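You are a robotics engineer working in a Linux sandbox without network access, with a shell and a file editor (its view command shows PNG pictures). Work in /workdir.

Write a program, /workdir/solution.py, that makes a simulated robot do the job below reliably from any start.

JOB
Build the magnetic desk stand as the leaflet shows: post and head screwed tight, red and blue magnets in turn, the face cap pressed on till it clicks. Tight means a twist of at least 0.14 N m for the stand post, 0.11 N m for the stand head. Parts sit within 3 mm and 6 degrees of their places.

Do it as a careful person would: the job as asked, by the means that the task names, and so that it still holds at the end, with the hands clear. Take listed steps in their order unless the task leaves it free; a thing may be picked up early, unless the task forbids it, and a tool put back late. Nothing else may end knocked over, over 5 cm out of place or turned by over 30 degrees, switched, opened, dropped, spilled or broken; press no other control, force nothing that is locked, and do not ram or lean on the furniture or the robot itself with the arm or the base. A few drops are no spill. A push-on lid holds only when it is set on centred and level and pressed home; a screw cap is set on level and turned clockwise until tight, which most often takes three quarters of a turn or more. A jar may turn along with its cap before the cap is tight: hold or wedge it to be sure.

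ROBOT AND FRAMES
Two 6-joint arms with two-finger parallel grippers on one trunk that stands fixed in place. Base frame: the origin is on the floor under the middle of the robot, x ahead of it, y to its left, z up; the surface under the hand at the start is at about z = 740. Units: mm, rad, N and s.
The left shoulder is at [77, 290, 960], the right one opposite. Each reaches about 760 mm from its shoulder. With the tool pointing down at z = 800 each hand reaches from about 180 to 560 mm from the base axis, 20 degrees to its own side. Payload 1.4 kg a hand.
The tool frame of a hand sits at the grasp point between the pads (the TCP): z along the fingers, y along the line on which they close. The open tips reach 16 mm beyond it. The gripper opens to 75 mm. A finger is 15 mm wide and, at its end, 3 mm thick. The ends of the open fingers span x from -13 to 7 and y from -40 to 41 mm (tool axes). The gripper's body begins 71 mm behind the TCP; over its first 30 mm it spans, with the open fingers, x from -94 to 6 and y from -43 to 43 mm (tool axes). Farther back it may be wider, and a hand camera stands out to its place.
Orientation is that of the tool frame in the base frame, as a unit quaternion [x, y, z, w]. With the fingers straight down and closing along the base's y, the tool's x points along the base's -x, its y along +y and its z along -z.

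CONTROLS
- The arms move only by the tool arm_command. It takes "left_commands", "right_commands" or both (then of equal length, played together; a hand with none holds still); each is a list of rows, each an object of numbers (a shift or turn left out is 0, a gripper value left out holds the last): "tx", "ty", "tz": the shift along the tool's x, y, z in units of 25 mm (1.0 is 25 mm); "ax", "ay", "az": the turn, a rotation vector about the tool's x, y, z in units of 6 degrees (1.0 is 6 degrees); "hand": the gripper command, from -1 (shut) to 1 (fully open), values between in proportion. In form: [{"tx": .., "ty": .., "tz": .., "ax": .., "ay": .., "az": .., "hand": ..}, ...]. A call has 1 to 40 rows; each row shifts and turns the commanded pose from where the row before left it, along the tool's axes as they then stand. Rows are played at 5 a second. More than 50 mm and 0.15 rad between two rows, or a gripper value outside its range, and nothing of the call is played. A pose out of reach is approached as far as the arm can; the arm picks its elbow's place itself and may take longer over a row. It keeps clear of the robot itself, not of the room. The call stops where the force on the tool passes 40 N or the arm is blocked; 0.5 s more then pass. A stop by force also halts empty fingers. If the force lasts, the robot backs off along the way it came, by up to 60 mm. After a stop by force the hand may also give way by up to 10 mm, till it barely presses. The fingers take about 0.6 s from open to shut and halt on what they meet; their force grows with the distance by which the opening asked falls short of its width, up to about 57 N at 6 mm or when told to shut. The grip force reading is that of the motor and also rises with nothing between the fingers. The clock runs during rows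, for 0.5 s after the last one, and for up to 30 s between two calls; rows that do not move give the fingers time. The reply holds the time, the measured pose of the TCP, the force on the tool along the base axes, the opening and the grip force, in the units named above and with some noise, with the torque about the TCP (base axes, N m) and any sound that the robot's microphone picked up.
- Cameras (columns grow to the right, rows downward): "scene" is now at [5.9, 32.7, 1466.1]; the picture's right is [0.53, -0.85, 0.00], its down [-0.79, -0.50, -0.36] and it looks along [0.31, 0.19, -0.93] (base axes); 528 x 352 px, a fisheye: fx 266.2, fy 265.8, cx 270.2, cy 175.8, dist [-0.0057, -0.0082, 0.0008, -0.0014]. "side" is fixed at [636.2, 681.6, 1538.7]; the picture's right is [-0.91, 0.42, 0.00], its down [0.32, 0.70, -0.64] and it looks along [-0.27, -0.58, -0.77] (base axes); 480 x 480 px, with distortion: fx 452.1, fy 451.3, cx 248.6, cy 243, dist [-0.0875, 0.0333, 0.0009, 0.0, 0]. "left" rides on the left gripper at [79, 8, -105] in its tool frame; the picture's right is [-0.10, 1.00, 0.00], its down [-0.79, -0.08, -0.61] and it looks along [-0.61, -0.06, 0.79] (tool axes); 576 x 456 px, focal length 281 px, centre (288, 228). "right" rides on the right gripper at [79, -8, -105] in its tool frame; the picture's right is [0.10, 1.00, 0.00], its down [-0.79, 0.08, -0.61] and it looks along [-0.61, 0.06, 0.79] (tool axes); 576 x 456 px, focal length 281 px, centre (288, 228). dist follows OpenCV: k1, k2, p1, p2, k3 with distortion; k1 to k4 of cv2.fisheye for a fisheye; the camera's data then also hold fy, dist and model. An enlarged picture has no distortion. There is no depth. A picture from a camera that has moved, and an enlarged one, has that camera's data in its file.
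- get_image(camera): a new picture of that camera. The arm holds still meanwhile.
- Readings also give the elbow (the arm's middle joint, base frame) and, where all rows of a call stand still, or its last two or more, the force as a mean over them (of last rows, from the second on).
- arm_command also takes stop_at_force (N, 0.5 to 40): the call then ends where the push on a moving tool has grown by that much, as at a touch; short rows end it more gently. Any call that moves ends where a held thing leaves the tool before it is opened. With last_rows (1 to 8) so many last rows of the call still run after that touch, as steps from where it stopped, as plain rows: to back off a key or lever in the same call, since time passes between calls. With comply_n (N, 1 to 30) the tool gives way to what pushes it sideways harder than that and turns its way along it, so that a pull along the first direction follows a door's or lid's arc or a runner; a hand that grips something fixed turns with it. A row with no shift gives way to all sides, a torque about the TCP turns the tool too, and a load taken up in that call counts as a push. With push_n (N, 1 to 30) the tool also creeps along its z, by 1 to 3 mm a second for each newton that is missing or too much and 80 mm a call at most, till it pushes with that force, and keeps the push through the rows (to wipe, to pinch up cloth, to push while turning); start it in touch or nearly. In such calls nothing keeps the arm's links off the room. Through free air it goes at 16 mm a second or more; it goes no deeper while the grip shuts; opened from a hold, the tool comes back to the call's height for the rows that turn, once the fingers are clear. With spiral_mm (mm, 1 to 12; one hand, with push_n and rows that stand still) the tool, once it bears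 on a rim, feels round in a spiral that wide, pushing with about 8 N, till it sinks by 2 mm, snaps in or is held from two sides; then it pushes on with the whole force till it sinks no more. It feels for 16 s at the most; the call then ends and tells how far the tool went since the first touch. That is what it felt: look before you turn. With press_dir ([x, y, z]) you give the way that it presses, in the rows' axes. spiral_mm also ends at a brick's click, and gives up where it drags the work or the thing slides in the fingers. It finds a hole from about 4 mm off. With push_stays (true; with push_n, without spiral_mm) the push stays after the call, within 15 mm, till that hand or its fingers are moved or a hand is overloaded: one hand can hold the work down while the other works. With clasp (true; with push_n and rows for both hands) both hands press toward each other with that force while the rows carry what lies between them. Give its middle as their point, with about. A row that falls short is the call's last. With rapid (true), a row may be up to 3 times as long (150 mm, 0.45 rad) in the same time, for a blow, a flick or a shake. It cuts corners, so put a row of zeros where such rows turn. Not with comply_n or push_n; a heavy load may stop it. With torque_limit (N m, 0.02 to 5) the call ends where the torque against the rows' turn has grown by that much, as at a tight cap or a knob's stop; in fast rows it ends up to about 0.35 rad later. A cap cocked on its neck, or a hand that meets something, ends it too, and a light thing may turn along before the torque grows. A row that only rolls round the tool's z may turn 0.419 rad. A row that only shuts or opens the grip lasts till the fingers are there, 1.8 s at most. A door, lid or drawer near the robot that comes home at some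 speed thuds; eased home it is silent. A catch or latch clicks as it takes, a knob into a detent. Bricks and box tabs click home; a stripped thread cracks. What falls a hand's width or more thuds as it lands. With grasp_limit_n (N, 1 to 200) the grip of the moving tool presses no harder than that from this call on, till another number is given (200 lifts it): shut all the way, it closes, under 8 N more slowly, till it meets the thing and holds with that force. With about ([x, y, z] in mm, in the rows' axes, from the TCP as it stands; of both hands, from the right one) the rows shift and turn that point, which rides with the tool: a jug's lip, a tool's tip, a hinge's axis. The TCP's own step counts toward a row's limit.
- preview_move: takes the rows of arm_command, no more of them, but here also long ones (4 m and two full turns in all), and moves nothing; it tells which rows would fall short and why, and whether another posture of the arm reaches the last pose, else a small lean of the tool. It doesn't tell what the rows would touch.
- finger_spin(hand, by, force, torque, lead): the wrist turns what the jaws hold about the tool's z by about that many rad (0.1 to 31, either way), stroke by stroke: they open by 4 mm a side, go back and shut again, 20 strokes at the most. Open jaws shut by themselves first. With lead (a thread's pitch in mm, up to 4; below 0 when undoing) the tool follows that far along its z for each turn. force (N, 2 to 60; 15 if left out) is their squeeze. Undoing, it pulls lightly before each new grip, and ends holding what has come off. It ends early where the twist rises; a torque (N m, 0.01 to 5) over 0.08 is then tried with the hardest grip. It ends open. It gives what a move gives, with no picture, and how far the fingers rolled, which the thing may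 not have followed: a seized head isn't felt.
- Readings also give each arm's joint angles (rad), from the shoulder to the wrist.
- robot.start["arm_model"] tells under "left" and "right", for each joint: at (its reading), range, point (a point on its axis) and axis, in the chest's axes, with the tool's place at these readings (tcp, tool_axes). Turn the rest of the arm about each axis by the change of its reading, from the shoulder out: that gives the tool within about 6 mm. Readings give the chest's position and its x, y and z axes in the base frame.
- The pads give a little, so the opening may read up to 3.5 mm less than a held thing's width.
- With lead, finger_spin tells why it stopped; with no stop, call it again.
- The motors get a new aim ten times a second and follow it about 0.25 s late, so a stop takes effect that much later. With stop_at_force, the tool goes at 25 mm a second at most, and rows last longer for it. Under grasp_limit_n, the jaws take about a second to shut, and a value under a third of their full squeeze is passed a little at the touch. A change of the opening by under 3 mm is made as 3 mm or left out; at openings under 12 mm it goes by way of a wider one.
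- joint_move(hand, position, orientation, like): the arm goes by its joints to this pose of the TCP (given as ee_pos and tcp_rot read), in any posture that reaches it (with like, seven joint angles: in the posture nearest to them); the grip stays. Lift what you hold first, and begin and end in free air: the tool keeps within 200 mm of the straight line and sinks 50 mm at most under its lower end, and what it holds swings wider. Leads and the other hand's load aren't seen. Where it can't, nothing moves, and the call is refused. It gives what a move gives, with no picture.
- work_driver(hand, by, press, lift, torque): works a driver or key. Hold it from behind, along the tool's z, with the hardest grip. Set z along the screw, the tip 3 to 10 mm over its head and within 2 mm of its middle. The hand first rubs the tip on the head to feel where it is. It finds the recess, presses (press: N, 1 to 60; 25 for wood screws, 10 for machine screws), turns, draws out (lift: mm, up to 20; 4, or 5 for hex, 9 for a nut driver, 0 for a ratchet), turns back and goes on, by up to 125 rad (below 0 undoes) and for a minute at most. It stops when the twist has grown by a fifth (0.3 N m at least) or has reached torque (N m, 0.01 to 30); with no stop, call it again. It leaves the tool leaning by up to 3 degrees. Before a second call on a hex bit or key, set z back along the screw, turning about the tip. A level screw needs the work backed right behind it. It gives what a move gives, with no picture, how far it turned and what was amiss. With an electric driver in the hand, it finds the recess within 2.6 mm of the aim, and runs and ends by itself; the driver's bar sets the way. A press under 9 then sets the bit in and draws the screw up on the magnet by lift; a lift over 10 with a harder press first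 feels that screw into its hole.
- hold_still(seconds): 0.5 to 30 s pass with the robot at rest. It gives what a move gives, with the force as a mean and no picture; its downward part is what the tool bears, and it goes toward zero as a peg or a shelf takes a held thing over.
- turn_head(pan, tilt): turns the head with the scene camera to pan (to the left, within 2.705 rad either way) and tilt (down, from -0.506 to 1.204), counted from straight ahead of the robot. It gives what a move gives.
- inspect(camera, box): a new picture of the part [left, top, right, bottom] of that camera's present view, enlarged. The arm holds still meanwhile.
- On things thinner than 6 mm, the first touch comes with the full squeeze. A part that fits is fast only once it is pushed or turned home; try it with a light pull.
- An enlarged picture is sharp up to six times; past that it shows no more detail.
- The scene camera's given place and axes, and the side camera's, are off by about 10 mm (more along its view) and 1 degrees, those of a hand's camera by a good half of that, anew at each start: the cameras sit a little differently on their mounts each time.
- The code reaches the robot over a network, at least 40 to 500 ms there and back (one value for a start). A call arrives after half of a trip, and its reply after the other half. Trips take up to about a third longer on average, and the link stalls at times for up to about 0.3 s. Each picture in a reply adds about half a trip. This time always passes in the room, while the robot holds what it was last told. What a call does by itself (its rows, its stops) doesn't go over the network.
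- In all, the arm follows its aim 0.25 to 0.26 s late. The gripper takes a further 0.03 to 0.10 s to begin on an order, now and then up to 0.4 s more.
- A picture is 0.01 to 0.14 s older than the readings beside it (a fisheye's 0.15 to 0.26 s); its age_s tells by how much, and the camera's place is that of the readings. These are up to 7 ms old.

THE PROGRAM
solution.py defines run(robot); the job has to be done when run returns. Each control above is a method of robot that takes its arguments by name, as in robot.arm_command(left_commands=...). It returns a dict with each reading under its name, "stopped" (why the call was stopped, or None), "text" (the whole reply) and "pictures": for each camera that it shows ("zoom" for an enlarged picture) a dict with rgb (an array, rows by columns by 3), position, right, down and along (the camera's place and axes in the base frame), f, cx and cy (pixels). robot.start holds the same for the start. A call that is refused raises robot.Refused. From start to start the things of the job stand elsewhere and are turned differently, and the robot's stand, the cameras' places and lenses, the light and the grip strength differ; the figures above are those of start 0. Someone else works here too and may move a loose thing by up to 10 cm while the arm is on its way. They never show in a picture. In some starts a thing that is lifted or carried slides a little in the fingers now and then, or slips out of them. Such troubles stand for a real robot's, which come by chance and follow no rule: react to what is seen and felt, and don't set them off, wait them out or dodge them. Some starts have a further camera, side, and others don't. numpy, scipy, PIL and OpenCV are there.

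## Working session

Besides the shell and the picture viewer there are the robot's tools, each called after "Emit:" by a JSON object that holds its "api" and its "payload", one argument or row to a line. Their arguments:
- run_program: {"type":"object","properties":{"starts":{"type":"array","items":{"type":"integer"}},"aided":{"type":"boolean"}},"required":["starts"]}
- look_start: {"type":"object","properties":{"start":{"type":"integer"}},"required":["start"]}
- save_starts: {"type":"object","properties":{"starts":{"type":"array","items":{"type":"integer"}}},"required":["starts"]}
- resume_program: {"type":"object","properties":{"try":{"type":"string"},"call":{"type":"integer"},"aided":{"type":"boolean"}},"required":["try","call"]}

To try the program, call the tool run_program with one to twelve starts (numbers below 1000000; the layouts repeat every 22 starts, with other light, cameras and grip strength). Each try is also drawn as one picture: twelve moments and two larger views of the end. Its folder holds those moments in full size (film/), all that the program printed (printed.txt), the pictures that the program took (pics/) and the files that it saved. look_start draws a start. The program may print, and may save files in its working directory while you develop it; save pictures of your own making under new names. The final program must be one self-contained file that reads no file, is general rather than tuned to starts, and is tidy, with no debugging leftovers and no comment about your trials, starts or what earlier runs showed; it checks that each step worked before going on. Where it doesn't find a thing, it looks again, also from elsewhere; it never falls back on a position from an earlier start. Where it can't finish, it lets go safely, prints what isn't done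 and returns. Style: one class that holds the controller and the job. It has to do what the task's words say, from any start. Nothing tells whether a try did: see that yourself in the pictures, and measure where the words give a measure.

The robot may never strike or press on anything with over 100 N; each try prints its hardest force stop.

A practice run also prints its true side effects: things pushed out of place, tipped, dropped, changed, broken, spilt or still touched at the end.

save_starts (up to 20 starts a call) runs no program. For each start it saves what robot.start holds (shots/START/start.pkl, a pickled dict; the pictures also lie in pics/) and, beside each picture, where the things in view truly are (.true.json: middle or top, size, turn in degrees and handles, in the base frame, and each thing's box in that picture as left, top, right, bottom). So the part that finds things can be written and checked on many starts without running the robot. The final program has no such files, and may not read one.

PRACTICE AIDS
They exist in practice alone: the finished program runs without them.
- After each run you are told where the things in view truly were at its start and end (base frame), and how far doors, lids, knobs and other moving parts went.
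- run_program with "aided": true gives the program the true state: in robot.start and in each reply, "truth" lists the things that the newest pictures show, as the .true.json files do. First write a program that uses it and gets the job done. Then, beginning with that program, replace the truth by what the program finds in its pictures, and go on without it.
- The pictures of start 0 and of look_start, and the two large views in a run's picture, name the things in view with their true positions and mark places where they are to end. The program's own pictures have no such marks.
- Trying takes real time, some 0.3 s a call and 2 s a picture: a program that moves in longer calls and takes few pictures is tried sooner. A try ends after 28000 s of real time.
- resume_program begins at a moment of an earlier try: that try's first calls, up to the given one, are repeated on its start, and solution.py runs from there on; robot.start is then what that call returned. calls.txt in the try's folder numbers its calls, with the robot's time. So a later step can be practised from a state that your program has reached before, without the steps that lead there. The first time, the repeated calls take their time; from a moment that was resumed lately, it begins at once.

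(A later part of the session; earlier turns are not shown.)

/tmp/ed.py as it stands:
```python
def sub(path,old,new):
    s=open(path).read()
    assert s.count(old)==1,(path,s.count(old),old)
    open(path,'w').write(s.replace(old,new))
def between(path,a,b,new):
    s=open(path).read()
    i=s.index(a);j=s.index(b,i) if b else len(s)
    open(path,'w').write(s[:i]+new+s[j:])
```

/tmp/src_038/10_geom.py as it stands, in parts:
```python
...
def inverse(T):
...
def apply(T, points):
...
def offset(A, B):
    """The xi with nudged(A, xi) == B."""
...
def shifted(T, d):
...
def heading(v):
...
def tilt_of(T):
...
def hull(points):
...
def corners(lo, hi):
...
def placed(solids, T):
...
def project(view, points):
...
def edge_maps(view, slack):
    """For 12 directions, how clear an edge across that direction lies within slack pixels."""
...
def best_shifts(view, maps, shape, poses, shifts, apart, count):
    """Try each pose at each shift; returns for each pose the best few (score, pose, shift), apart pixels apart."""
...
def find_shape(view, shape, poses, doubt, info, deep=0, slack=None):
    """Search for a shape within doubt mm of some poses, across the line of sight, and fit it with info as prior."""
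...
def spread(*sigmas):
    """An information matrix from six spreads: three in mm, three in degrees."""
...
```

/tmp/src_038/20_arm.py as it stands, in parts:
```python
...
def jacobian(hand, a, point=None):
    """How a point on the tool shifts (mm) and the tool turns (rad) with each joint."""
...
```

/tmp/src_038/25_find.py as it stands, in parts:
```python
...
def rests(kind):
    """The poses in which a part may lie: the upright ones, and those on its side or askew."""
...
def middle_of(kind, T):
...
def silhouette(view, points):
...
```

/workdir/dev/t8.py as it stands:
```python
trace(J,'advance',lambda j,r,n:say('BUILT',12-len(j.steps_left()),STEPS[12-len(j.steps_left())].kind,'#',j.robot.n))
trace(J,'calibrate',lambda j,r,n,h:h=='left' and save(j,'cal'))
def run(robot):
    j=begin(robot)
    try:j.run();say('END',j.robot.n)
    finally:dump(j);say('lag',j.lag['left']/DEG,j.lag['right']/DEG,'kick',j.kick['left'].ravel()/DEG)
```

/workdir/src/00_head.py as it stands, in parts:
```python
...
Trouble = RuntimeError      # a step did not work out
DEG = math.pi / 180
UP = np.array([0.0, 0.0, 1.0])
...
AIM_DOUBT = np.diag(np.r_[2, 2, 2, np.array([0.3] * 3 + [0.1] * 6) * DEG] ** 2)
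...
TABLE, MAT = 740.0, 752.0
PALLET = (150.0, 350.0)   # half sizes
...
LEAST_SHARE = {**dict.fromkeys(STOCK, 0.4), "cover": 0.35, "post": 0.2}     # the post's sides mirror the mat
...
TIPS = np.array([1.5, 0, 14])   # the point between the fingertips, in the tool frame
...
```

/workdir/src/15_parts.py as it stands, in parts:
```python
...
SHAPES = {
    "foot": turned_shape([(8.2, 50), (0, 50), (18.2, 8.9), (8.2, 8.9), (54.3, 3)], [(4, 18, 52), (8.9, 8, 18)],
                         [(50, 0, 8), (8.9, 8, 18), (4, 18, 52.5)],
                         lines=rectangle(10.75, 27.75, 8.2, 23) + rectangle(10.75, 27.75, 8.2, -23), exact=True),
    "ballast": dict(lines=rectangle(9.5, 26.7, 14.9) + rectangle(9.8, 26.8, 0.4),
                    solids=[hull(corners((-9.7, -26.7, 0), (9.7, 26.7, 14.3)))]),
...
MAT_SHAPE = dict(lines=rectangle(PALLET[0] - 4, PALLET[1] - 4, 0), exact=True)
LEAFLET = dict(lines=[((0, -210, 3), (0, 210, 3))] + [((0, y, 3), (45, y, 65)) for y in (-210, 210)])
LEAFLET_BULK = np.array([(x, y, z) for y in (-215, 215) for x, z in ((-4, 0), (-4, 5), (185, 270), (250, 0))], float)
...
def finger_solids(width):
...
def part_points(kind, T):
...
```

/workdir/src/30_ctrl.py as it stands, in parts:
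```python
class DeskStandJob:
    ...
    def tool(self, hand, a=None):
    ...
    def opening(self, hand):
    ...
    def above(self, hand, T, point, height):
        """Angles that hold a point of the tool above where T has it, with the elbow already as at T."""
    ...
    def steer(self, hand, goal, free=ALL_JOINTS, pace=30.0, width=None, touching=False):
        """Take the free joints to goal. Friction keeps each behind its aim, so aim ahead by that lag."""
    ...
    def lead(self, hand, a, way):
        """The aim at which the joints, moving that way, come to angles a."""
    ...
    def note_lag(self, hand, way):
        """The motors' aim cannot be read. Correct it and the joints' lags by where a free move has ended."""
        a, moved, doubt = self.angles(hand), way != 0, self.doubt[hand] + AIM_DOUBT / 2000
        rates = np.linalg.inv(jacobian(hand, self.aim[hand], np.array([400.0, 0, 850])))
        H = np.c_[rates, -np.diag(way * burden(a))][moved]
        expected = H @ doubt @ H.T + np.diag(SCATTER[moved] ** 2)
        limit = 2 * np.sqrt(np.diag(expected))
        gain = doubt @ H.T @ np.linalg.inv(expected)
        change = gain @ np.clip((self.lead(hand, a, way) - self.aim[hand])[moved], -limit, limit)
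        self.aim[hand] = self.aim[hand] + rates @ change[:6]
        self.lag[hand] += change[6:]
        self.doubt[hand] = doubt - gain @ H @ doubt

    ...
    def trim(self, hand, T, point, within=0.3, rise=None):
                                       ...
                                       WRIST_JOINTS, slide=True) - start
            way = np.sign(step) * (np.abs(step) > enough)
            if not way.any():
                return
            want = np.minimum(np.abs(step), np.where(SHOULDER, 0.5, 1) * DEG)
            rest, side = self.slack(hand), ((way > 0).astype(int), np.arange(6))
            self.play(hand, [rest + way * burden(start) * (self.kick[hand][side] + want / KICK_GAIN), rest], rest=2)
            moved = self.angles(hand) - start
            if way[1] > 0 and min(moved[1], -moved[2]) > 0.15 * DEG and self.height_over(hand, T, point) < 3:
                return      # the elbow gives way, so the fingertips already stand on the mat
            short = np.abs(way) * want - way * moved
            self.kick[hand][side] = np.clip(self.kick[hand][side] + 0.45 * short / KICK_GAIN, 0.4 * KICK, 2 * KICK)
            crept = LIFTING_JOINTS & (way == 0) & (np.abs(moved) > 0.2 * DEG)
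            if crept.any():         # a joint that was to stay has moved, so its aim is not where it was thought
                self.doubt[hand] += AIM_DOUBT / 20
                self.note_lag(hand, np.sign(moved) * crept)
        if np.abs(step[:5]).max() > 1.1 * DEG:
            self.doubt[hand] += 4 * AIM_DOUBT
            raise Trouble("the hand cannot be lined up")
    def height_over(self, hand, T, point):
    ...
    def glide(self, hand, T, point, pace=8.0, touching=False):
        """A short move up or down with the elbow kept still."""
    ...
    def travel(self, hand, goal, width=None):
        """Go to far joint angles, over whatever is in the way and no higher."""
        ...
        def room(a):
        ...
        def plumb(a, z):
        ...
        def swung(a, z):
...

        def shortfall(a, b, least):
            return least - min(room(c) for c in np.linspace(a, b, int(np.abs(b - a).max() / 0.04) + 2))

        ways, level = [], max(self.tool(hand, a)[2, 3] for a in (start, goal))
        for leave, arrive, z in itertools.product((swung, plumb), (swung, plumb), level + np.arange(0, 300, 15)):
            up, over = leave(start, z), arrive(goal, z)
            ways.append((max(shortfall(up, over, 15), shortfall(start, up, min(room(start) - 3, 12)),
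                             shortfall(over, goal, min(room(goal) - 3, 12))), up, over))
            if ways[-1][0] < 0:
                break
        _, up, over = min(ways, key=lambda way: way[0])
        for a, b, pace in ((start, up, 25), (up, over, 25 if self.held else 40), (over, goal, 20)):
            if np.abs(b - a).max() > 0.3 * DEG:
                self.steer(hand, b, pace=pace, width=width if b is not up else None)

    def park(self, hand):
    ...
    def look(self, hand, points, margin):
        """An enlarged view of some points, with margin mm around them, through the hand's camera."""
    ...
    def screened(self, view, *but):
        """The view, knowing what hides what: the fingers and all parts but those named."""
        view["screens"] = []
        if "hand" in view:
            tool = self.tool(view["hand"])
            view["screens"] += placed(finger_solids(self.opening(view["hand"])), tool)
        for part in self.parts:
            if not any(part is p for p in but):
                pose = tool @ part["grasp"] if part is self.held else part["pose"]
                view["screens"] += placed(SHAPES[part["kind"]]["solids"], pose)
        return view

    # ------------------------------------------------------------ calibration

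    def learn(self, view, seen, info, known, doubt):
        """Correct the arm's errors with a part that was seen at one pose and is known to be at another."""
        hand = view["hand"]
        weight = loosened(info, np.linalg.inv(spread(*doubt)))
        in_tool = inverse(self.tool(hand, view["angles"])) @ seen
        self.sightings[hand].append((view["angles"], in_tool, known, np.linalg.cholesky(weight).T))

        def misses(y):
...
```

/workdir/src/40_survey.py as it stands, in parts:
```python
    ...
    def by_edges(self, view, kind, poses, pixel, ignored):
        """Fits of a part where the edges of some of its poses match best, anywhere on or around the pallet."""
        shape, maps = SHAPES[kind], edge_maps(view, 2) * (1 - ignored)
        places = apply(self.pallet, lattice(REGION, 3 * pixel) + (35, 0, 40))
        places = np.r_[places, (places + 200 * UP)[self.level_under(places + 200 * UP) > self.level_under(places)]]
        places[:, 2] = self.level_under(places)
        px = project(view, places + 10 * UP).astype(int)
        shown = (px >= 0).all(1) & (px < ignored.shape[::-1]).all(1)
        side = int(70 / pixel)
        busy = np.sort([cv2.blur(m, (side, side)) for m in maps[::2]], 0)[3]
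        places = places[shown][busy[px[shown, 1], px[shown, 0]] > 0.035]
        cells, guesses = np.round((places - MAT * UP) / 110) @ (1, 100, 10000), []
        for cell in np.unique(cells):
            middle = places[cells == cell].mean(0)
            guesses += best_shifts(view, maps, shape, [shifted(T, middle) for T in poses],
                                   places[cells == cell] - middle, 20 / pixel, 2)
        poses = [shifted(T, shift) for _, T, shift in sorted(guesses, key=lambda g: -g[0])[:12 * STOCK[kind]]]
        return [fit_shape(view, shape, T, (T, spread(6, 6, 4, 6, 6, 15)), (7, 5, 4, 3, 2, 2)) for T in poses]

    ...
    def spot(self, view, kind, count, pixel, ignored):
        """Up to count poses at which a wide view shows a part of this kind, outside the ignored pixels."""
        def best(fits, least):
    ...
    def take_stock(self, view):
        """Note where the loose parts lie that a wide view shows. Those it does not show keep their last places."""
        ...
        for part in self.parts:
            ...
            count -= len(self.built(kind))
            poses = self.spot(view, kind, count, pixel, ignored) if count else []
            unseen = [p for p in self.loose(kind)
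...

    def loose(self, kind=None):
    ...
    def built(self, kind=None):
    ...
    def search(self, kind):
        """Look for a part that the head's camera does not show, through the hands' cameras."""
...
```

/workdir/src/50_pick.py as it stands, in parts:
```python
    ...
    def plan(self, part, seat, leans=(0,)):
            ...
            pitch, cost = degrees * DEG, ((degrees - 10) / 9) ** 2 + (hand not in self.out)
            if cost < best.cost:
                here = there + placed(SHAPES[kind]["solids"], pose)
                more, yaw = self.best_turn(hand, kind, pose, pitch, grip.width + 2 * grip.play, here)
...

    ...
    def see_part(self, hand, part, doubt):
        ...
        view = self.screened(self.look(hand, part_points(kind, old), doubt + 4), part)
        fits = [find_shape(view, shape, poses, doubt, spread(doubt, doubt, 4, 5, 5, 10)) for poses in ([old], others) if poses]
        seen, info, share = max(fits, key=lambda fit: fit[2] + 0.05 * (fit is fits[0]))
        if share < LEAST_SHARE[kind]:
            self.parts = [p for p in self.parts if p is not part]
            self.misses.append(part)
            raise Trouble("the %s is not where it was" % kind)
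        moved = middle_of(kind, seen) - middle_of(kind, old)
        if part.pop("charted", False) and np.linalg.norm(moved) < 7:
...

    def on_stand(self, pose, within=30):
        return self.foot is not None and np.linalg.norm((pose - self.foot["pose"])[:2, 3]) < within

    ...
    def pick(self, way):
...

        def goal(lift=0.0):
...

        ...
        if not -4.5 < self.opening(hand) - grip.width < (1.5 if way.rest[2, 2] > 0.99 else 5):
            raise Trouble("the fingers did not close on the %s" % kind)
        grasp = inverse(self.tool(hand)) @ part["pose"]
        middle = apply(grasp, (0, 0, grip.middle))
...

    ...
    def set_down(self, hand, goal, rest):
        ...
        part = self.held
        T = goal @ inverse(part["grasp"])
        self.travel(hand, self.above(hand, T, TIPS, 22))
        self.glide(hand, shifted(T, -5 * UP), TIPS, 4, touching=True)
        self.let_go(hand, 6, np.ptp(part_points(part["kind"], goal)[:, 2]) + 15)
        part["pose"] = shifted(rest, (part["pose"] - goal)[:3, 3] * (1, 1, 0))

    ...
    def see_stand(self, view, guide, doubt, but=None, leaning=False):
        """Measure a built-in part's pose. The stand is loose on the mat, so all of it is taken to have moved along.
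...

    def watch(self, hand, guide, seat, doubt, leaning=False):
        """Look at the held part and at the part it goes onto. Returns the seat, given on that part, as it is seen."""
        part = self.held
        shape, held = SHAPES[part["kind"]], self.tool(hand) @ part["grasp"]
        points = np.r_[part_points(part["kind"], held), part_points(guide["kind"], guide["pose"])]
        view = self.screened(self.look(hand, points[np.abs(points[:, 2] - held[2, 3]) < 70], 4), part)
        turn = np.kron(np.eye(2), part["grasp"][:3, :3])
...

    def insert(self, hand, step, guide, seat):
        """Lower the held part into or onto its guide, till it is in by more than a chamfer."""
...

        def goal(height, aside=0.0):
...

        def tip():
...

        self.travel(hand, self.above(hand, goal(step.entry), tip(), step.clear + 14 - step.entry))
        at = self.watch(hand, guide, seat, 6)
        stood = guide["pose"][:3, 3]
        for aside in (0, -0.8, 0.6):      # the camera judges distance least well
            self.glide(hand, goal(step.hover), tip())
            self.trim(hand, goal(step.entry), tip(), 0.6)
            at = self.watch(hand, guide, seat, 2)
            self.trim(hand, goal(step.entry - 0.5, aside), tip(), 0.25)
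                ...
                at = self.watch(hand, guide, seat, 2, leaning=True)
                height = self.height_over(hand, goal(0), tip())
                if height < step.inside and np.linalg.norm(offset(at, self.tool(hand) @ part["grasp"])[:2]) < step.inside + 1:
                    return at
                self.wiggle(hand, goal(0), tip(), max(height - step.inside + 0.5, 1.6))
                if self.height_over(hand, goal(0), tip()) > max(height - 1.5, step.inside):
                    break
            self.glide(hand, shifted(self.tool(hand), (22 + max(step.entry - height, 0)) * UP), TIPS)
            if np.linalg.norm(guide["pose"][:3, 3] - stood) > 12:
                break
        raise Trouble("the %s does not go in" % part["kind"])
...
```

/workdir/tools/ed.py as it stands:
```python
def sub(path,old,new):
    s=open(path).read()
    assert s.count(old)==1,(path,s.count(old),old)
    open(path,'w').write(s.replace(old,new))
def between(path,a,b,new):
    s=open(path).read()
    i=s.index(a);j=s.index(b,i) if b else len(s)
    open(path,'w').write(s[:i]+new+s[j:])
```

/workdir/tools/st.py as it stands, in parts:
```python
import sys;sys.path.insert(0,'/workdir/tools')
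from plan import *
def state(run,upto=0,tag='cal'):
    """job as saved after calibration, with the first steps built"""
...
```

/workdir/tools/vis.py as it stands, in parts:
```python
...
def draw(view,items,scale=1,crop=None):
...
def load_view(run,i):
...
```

View /workdir/v/m.png

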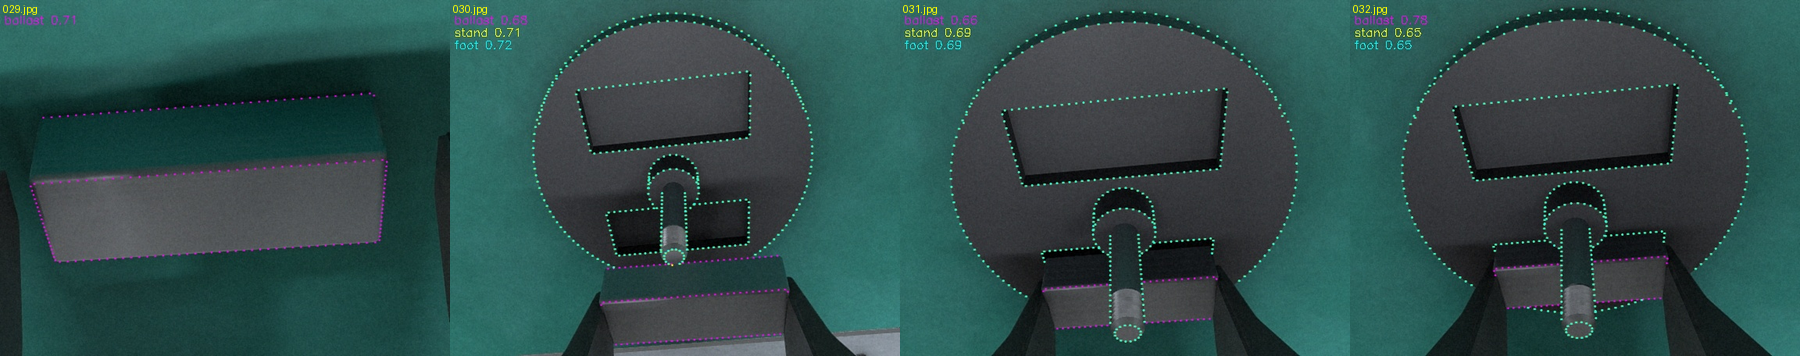

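```bash
cd /workdir && cat > /tmp/e.py <<'E'
import sys;sys.path.insert(0,'/workdir/tools')
from ed import *
C='src/30_ctrl.py';P='src/50_pick.py';S='src/40_survey.py';J='src/70_job.py';H='src/00_head.py'
between(C,'''            if way[1] > 0 and min(moved''','''            short = np.abs(way)''','')
sub(C,'''        rates = np.linalg.inv(jacobian(hand, self.aim''','''        miss = (self.lead(hand, a, way) - self.aim[hand]) * moved
        if np.abs(miss[4:]).max() > 1.5 * DEG:      # the robot has bent the way to keep clear of itself
            doubt[:6, :6] += 9 * AIM_DOUBT[:6, :6]
        rates = np.linalg.inv(jacobian(hand, self.aim''')
sub(C,'np.clip((self.lead(hand, a, way) - self.aim[hand])[moved], -limit','np.clip(miss[moved], -limit')
between(C,'''        def shortfall(a, b''','''        for a, b, pace in''','''        def shortfall(a, b, least):
            return max(least - min(room(c) for c in np.linspace(a, b, int(np.abs(b - a).max() / 0.025) + 2)), 0)

        def climb(a, z):
            return min(((shortfall(a, b, min(room(a) - 2, 12)), b) for b in (swung(a, z), plumb(a, z))), key=lambda c: c[0])

        ways, level = [], max(self.tool(hand, a)[2, 3] for a in (start, goal))
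        for z in level + np.arange(0, 300, 15):
            (leaving, up), (arriving, over) = climb(start, z), climb(goal, z)
            crossing = shortfall(up, over, 15)
            ways.append((leaving + crossing + arriving, up, over))
            if not crossing:
                break
        _, up, over = min(ways, key=lambda way: way[0])
''')
sub(C,'''            view["screens"] += placed(finger_solids(self.opening(view["hand"])), tool)
''','''            view["screens"] += placed(finger_solids(self.opening(view["hand"])), tool)
''')
sub(C,'''    # ------------------------------------------------------------ calibration
''','''    def view_for(self, kind, view):
        """The rims of the pallet and the table could pass for a lying post, so blinds before the eye hide them."""
        eye = view["pose"][:3, 3]
        blinds = [hull(eye + 0.05 * (apply(self.pallet, rim) - eye)) for rim in RIMS if kind == "post"]
        return {**view, "screens": view["screens"] + blinds} if blinds else view

    # ------------------------------------------------------------ calibration
''')
sub('src/15_parts.py','''LEAFLET = ''','''RIMS = [corners((s * (PALLET[0] - 6), -PALLET[1], -12), (s * (PALLET[0] + 2), PALLET[1], 0)) for s in (-1, 1)]
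RIMS += [corners((-PALLET[0], s * (PALLET[1] - 6), -12), (PALLET[0], s * (PALLET[1] + 2), 0)) for s in (-1, 1)]
RIMS += [corners((-216, -500, -14), (-202, 500, -12))]
LEAFLET = ''')
sub(S,'poses = self.spot(view, kind, count','poses = self.spot(self.view_for(kind, view), kind, count')
sub(S,'''            guesses += best_shifts(view, maps,''','''            guesses += best_shifts({**view, "screens": []}, maps,''')
sub(S,'''        shape, maps = SHAPES[kind], edge_maps(view, 2) * (1 - ignored)
''','''        for rim in RIMS if kind == "post" else ():
            ignored = ignored | silhouette(view, apply(self.pallet, rim))
        shape, maps = SHAPES[kind], edge_maps(view, 2) * (1 - ignored)
''')
sub(P,'''        fits = [find_shape(view, shape, poses, doubt, spread(doubt, doubt, 4, 5, 5, 10)) for poses in ([old], others) if poses]
''','''        fits = [find_shape(self.view_for(kind, view), shape, poses, doubt, spread(doubt, doubt, 4, 5, 5, 10))
                for poses in ([old], others) if poses]
''')
sub(P,'''            raise Trouble("the fingers did not close on the %s" % kind)
''','''            self.misses.append(part)
            raise Trouble("the fingers did not close on the %s" % kind)
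''')
sub(P,'''            if cost < best.cost:
                here =''','''            cost += (max(degrees - 40, 0) / 2) ** 2 * self.on_stand(seat)     # a flat hand slides a part off its guide
            if cost < best.cost:
                here =''')
between(P,'''    def watch(self''','''    def insert(self''','''    def watch(self, hand, guide, seat, doubt, leaning=False):
        """Look at the held part and at the part it goes onto. Returns the seat, given on that part, as it is seen."""
        view = self.see_held(hand, doubt, part_points(guide["kind"], guide["pose"]))
        return self.see_stand(view, guide, doubt + 5, leaning=leaning) @ seat

''')
sub(P,'''    def on_stand(self''','''    def see_held(self, hand, doubt, also=np.zeros((0, 3))):
        """Measure how the held part lies in the fingers, where it may have slid. Returns the view."""
        part = self.held
        shape, held = SHAPES[part["kind"]], self.tool(hand) @ part["grasp"]
        points = np.r_[part_points(part["kind"], held), also]
        view = self.screened(self.look(hand, points[np.abs(points[:, 2] - held[2, 3]) < 70], max(doubt, 4)), part)
        turn = np.kron(np.eye(2), part["grasp"][:3, :3])
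        seen, _, share = find_shape(view, shape, [held], doubt, turn.T @ spread(1.0, 0.3, 0.7, 0.7, 2, 0.7) @ turn)
        slid, _, more = find_shape(view, shape, [held], 8, turn.T @ spread(4, 0.3, 4, 1, 8, 1) @ turn, deep=6)
        if max(share, more) < min(LEAST_SHARE[part["kind"]] + 0.05, 0.35):
            raise Trouble("the %s is not seen in the hand" % part["kind"])
        part["grasp"] = inverse(self.tool(hand)) @ (slid if more > share + 0.08 else seen)
        return view

    def on_stand(self''')
sub(P,'''        T = goal @ inverse(part["grasp"])
        self.travel(hand, self.above(hand, T, TIPS, 22))
        self.glide(hand, shifted(T, -5 * UP), TIPS, 4, touching=True)
''','''        self.travel(hand, self.above(hand, goal @ inverse(part["grasp"]), TIPS, 22))
        with contextlib.suppress(Trouble):      # it has to be put down even if it is not made out
            self.see_held(hand, 6)
        T = goal @ inverse(part["grasp"])
        self.steer(hand, self.above(hand, T, TIPS, 15), pace=10)
        self.glide(hand, shifted(T, -4 * UP), TIPS, 4, touching=True)
''')
sub(P,'''        at = self.watch(hand, guide, seat, 6)
        stood = guide["pose"][:3, 3]
        for aside in (0, -0.8, 0.6):      # the camera judges distance least well
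''','''        for aside in (0, -0.8, 0.6):      # the camera judges distance least well
            at = self.watch(hand, guide, seat, 6)
            stood = guide["pose"][:3, 3]
''')
sub(P,'''                height = self.height_over(hand, goal(0), tip())
                if height < step.inside and np.linalg.norm(offset(at, self.tool(hand) @ part["grasp"])[:2]) < step.inside + 1:
                    return at
''','''                height = self.height_over(hand, goal(0), tip())
                astray = np.linalg.norm(offset(at, self.tool(hand) @ part["grasp"])[:2])
                if height < step.inside and astray < step.inside + 1:
                    return at
                if astray > 5:
                    break
''')
E
python3 /tmp/e.py && ./build.sh dev/base.py dev/t8.py && cat > tools/restock.py <<'E'
import sys,re;sys.path.insert(0,'/workdir/tools')
from st import *
def restock(run,i,upto):
    j=state(run,upto);v=load_view(run,i)
    if upto or i>3:j.see_stand(v,j.foot,110)
    j.parts=j.built() if upto or i>3 else []
    if not j.parts:j.foot=None
    t=time.time();j.take_stock(v)
    return j,v,time.time()-t
if __name__=='__main__':
    for a in sys.argv[2:]:
        run,i,u=a.split(':');j,v,t=restock(run,int(i),int(u))
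        print(a,' '.join('%s%s%s'%(p['kind'],tuple(int(x) for x in middle_of(p['kind'],p['pose'])[:2]),'t%d'%(tilt_of(p['pose'])/DEG) if tilt_of(p['pose'])>.1 else '') for p in j.loose() if re.match(sys.argv[1],p['kind'])),len(j.loose()),'%.0fs'%t,flush=True)
E
python3 tools/restock.py post 040_start34:52:4 040_start59:73:4 040_start59:58:4 040_start56:51:4 040_start55:62:4 040_start49:55:4 040_start44:61:4; grep -h "held \[" runs/039*/log.txt | python3 -c "
import sys,re,numpy as np,collections
D=collections.defaultdict(list)
E=dict(ballast=4.4,cover=35,ring=20,post=5,head=5,red=4,cap=2.5)
for l in sys.stdin:
    k=l.split()[2];h=[float(x) for x in re.search(r'held \[(.*?)\]',l)[1].split()]
    if h[2]<E[k]+1.5:D[k].append(np.hypot(*h[:2]))
for k in D:print(k,np.sort(D[k])[-5:].round(1))"
```

```text
040_start34:52:4  8 8s
040_start59:73:4 post(356, -47)t90 9 7s
040_start59:58:4 post(401, 185)t89 9 7s
040_start56:51:4 post(631, 129)t89 9 8s
040_start55:62:4 post(404, 90)t89 9 6s
040_start49:55:4 post(415, 188)t90 9 7s
040_start44:61:4 post(538, 183) 9 3s
ballast [1.2 1.2 1.3 1.6 1.9]
cover [0.7 0.7 0.8 1.6 3.9]
ring [1.2 1.3 1.3 1.3 1.4]
post [0.7 0.8 0.8 0.8 1. ]
head [0.6 0.6 0.7 0.9 0.9]
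red [1.4 1.5 1.6 1.6 2. ]
cap [0.9 1.1 1.2 1.4 1.5]
```

```bash
cd /workdir && cat > /tmp/e.py <<'E'
import sys;sys.path.insert(0,'/workdir/tools')
from ed import *
P='src/50_pick.py'
sub(P,'''        for aside in (0, -0.8, 0.6):      # the camera judges distance least well
            at = self.watch(hand, guide, seat, 6)
            stood = guide["pose"][:3, 3]
''','''        at = self.watch(hand, guide, seat, 6)
        stood = guide["pose"][:3, 3]
        for aside in (0, -0.8, 0.6):      # the camera judges distance least well
''')
sub(P,'''            if np.linalg.norm(guide["pose"][:3, 3] - stood) > 12:
''','''            at = self.watch(hand, guide, seat, 6)
            if np.linalg.norm(guide["pose"][:3, 3] - stood) > 12:
''')
E
python3 /tmp/e.py; cat > /tmp/f.py <<'E'
import sys;sys.path.insert(0,'/workdir/tools')
from restock import *
ims=[]
for run,i,c in (('040_start34',52,(500,156)),('040_start59',73,(356,-47)),('040_start55',62,(404,90))):
    j,v,t=restock(run,i,4)
    w=j.view_for('post',j.screened(v,*j.loose()))
    fits=j.by_edges(w,'post',rests('post')[1],0.87,silhouette(v,j.leaflet))
    print([(middle_of('post',T)[:2].astype(int).tolist(),int(heading(T[:3,2])/DEG),round(s,2)) for T,_,s in fits])
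    T,_,s=find_shape(w,SHAPES['post'],[shifted(T,(*c,MAT)) for T in rests('post')[1]],25,spread(6,6,4,6,6,15));print(middle_of('post',T),heading(T[:3,2])/DEG,s)
    im=draw(v,[(SHAPES['post'],T)],4);x,y=(project(v,np.r_[c,762])*4).astype(int);ims.append(im[y-200:y+200,x-300:x+300])
cv2.imwrite('v/m.png',np.hstack(ims)[...,::-1])
E
python3 /tmp/f.py
```

```text
[([583, -151], -103, 0.42), ([587, -152], -113, 0.43), ([586, -152], 65, 0.4), ([582, -149], 58, 0.3), ([574, -182], 76, 0.3), ([589, -154], -119, 0.44), ([519, -214], -132, 0.35), ([575, -146], 51, 0.31), ([576, -185], 82, 0.39), ([571, -184], 66, 0.34), ([554, 23], 82, 0.33), ([554, 22], -83, 0.33)]
[510.3  164.6  768.38] 105.86816776623148 0.7009827555308693
[([355, -47], 144, 0.47), ([358, -43], 149, 0.35), ([366, -52], -32, 0.4), ([367, -51], -35, 0.49), ([364, -55], -37, 0.32), ([366, -54], -30, 0.37), ([369, -55], 141, 0.3), ([353, -50], 135, 0.38), ([364, -47], 156, 0.3), ([365, -57], 136, 0.3), ([358, -53], -23, 0.36), ([445, -183], 66, 0.27)]
[356.25 -47.51 762.92] 144.95137528747048 0.47328933481774177
[([401, 91], 105, 0.44), ([402, 91], 112, 0.49), ([405, 91], -72, 0.64), ([405, 91], -70, 0.6), ([403, 91], 100, 0.39), ([406, 92], 120, 0.29), ([401, 90], -61, 0.35), ([403, -9], 82, 0.28), ([401, 25], -88, 0.3), ([405, 91], -82, 0.3), ([416, 31], -97, 0.15), ([394, -11], -83, 0.28)]
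[404.39  82.11 760.62] -68.84821890096035 0.6127726768564874
```

View /workdir/v/m.png

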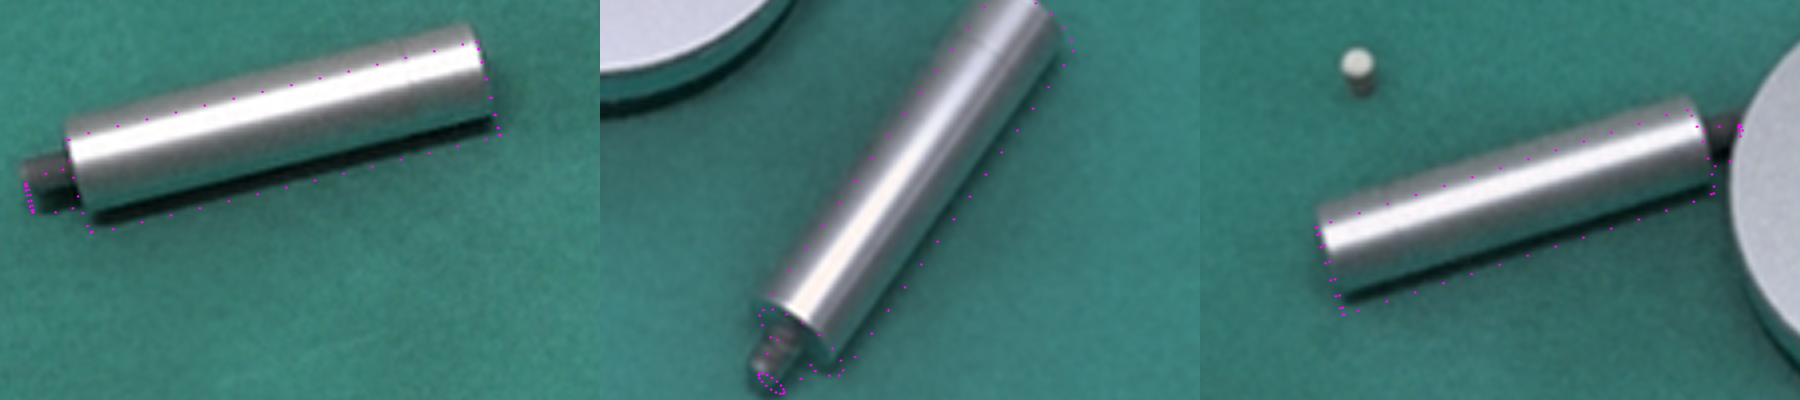

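```bash
cd /workdir && wc -l src/*.py && cat build.sh && cat src/00_head.py
```

```text
    87 src/00_head.py
   335 src/10_geom.py
   142 src/15_parts.py
    95 src/20_arm.py
    98 src/25_find.py
   400 src/30_ctrl.py
   181 src/40_survey.py
   349 src/50_pick.py
   142 src/60_screw.py
    95 src/70_job.py
     4 src/90_run.py
  1928 total
#!/bin/bash
# usage: build.sh [dev tail file]; without one builds the final program
cd /workdir
if [ -n "$1" ]; then cat src/[0-8]*.py "$@" > solution.py; else cat src/*.py > solution.py; fi
python3 -m py_compile solution.py
"""Builds the magnetic desk stand with two soft arms, steered by their hand cameras."""
import collections
import contextlib
import functools
import itertools
import math

import cv2
import numpy as np
from scipy.optimize import least_squares
from scipy.spatial import ConvexHull
from scipy.spatial.transform import Rotation

Trouble = RuntimeError      # a step did not work out

DEG = math.pi / 180
UP = np.array([0.0, 0.0, 1.0])

# The arm (mm, rad). Joints: base, shoulder, elbow, wrist pitch, wrist swing, roll.
SIDE = {"left": 1, "right": -1}
UPPER_ARM, FOREARM, WRIST, TOOL = 264.0, (245.0, 60.0), 73.6, np.array([44.0, 0.0, 166.75])
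ROW_UNITS = np.array([25.0] * 3 + [6 * DEG] * 3)
ROW_GRAIN = np.array([0.1] * 3 + [0.01 * DEG] * 3)                  # to which the robot rounds each row
JOINT_LOW = np.array([-2.0, -1.0, 0.45, -1.5, -1.45, -2.03])
JOINT_HIGH = np.array([2.0, 1.9, 2.75, 1.5, 1.45, 2.03])
DEAD_BAND = np.array([0.25, 1.27, 0.97, 0.72, 0.74, 0.78]) * DEG    # how far friction keeps a joint behind its aim
DROOP = np.array([0, 0.27, 0.22, 0, 0, 0]) * DEG                    # how far weight pulls it past its aim
SCATTER = np.array([0.2, 0.4, 0.45, 0.4, 0.2, 0.25]) * DEG          # how much the place where it sticks varies
AIM_DOUBT = np.diag(np.r_[2, 2, 2, np.array([0.3] * 3 + [0.1] * 6) * DEG] ** 2)
KICK = np.array([1.0, 1.9, 2.0, 1.3, 1.1, 1.3]) * DEG               # the shortest pulse of the aim that moves it
KICK_GAIN = np.array([0.4, 0.8, 0.8, 0.42, 0.32, 0.35])
ALL_JOINTS = np.ones(6, bool)
ELBOW_STILL = np.array([1, 1, 0, 1, 1, 1], bool)
WRIST_JOINTS = np.array([0, 0, 0, 1, 1, 1], bool)
SHOULDER = np.array([0, 1, 0, 0, 0, 0], bool)
LIFTING_JOINTS = np.array([0, 1, 1, 0, 0, 0], bool)
STIFFNESS = np.array([80.0, 80.0, 80.0, 10.0, 10.0, 10.0])        # N m / rad
ARM_SPREAD = np.r_[12, 12, 7, np.array([0.8, 0.8, 2, 3, 3, 4, 3, 4, 0.7, 0.7, 0.7]) * DEG,
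                   2.5, 1.5, 2.5, np.array([0.6, 0.6, 0.6]) * DEG]

SIGHTING = (0.8, 0.8, 0.5, 0.15, 0.15, 0.2)                          # what play in the joints adds (mm, degrees)
EDGE_WEIGHT = 0.25        # worth of one edge point, in 1 / px^2

# The bench (mm).
TABLE, MAT = 740.0, 752.0
PALLET = (150.0, 350.0)   # half sizes
REGION = (250, 470, 0)    # half sizes of where parts are looked for, about a point 35 mm behind the pallet's middle
ELBOW_ROOM = 87.5         # the head's radius, half the gripper's width and a margin
PEGS = ((75, 135, 0), (75, -135, 0))
STOCK = {"foot": 1, "cover": 1, "head": 1, "cap": 1, "ballast": 2, "post": 1, "ring": 1, "red": 3, "blue": 3}
DECKS = {"foot": (50, 8.2), "cover": (50, 13), "head": (29.5, 23)}   # what can carry a thing: its radius and height

# Colours in Lab: the hues (degrees) between which each lies, and its least chroma.
COLOURS = {"mat": (160, 215, 13), "red": (5, 45, 26), "ring": (48, 95, 30), "blue": (262, 305, 20)}

# The share of a part's edges that shows it for sure from afar, and the least that will do from near by.
CLEAR_SHARE = {"foot": 0.65, "cover": 0.58, "head": 0.65, "cap": 0.62, "ballast": 0.85, "post": 0.55}
LEAST_SHARE = {**dict.fromkeys(STOCK, 0.4), "cover": 0.35, "post": 0.2}     # the post's sides mirror the mat

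# How a part is held: its width, the heights over its bottom of the fingertips and of the middle of what they can
# hold, the play on each side, and the squeeze (N).
Grip = collections.namedtuple("Grip", "width height middle play squeeze")
GRIPS = {"ballast": Grip(54, 6, 7.4, 7, 40), "cover": Grip(25, 15.5, 19, 8, 40), "ring": Grip(24, 3, 5, 7, 30),
         "post": Grip(20, 45, 50, 8, 40), "head": Grip(59, 9, 16.7, 7, 40), "red": Grip(12, 6.5, 6, 5, 25),
         "blue": Grip(12, 6.5, 6, 5, 25), "cap": Grip(59, 4, 7, 7, 25)}

# What is screwed: the fingertips' height on it, its height on its guide when home, and the twist (N m) it needs.
Screw = collections.namedtuple("Screw", "height home twist")
SCREWS = {"post": Screw(45, 44.3, 0.14), "head": Screw(6, 84.3, 0.11)}
CAP_TOP = 16.0

LEANS = {"red": (0, 12, 24), "blue": (0, 12, 24), "ring": (0, 15, 30, 45), "ballast": (0, 15, 30)}   # rights itself from
TIPS = np.array([1.5, 0, 14])   # the point between the fingertips, in the tool frame

# A way to move a part from its pose: the hand, the tool's pose on the part, where it is let go and where it then rests.
Way = collections.namedtuple("Way", "cost part pose hand hold goal rest", defaults=[None] * 5)
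AWKWARD = 45

# The order of the leaflet: each part's kind, the part that guides it, and the height over that part's bottom at which
# it comes to rest. Over that rest: where it is clear of all, where it is lined up, where it meets its guide, and
# where it is past the last edge on which it could catch.
Step = collections.namedtuple("Step", "kind guide height clear hover entry inside")
STEPS = ([Step("ballast", "foot", 3.6, 9, 10, 4.4, 2.1)] * 2 +
         [Step("cover", "foot", 9.4, 47, 41, 35, 20), Step("ring", "foot", 34.3, 22, 26, 20, 6.5),
          Step("post", "foot", 50, 6, 11, 5, 2.7), Step("head", "post", 90, 6, 11, 5, 2.7)] +
         [Step("red", "head", 19, 12, 10, 4, 2.6)] * 3 + [Step("blue", "head", 19, 12, 10, 4, 2.6)] * 3 +
         [Step("cap", "head", 21, 10, 14, 2.5, 1.0)])
```

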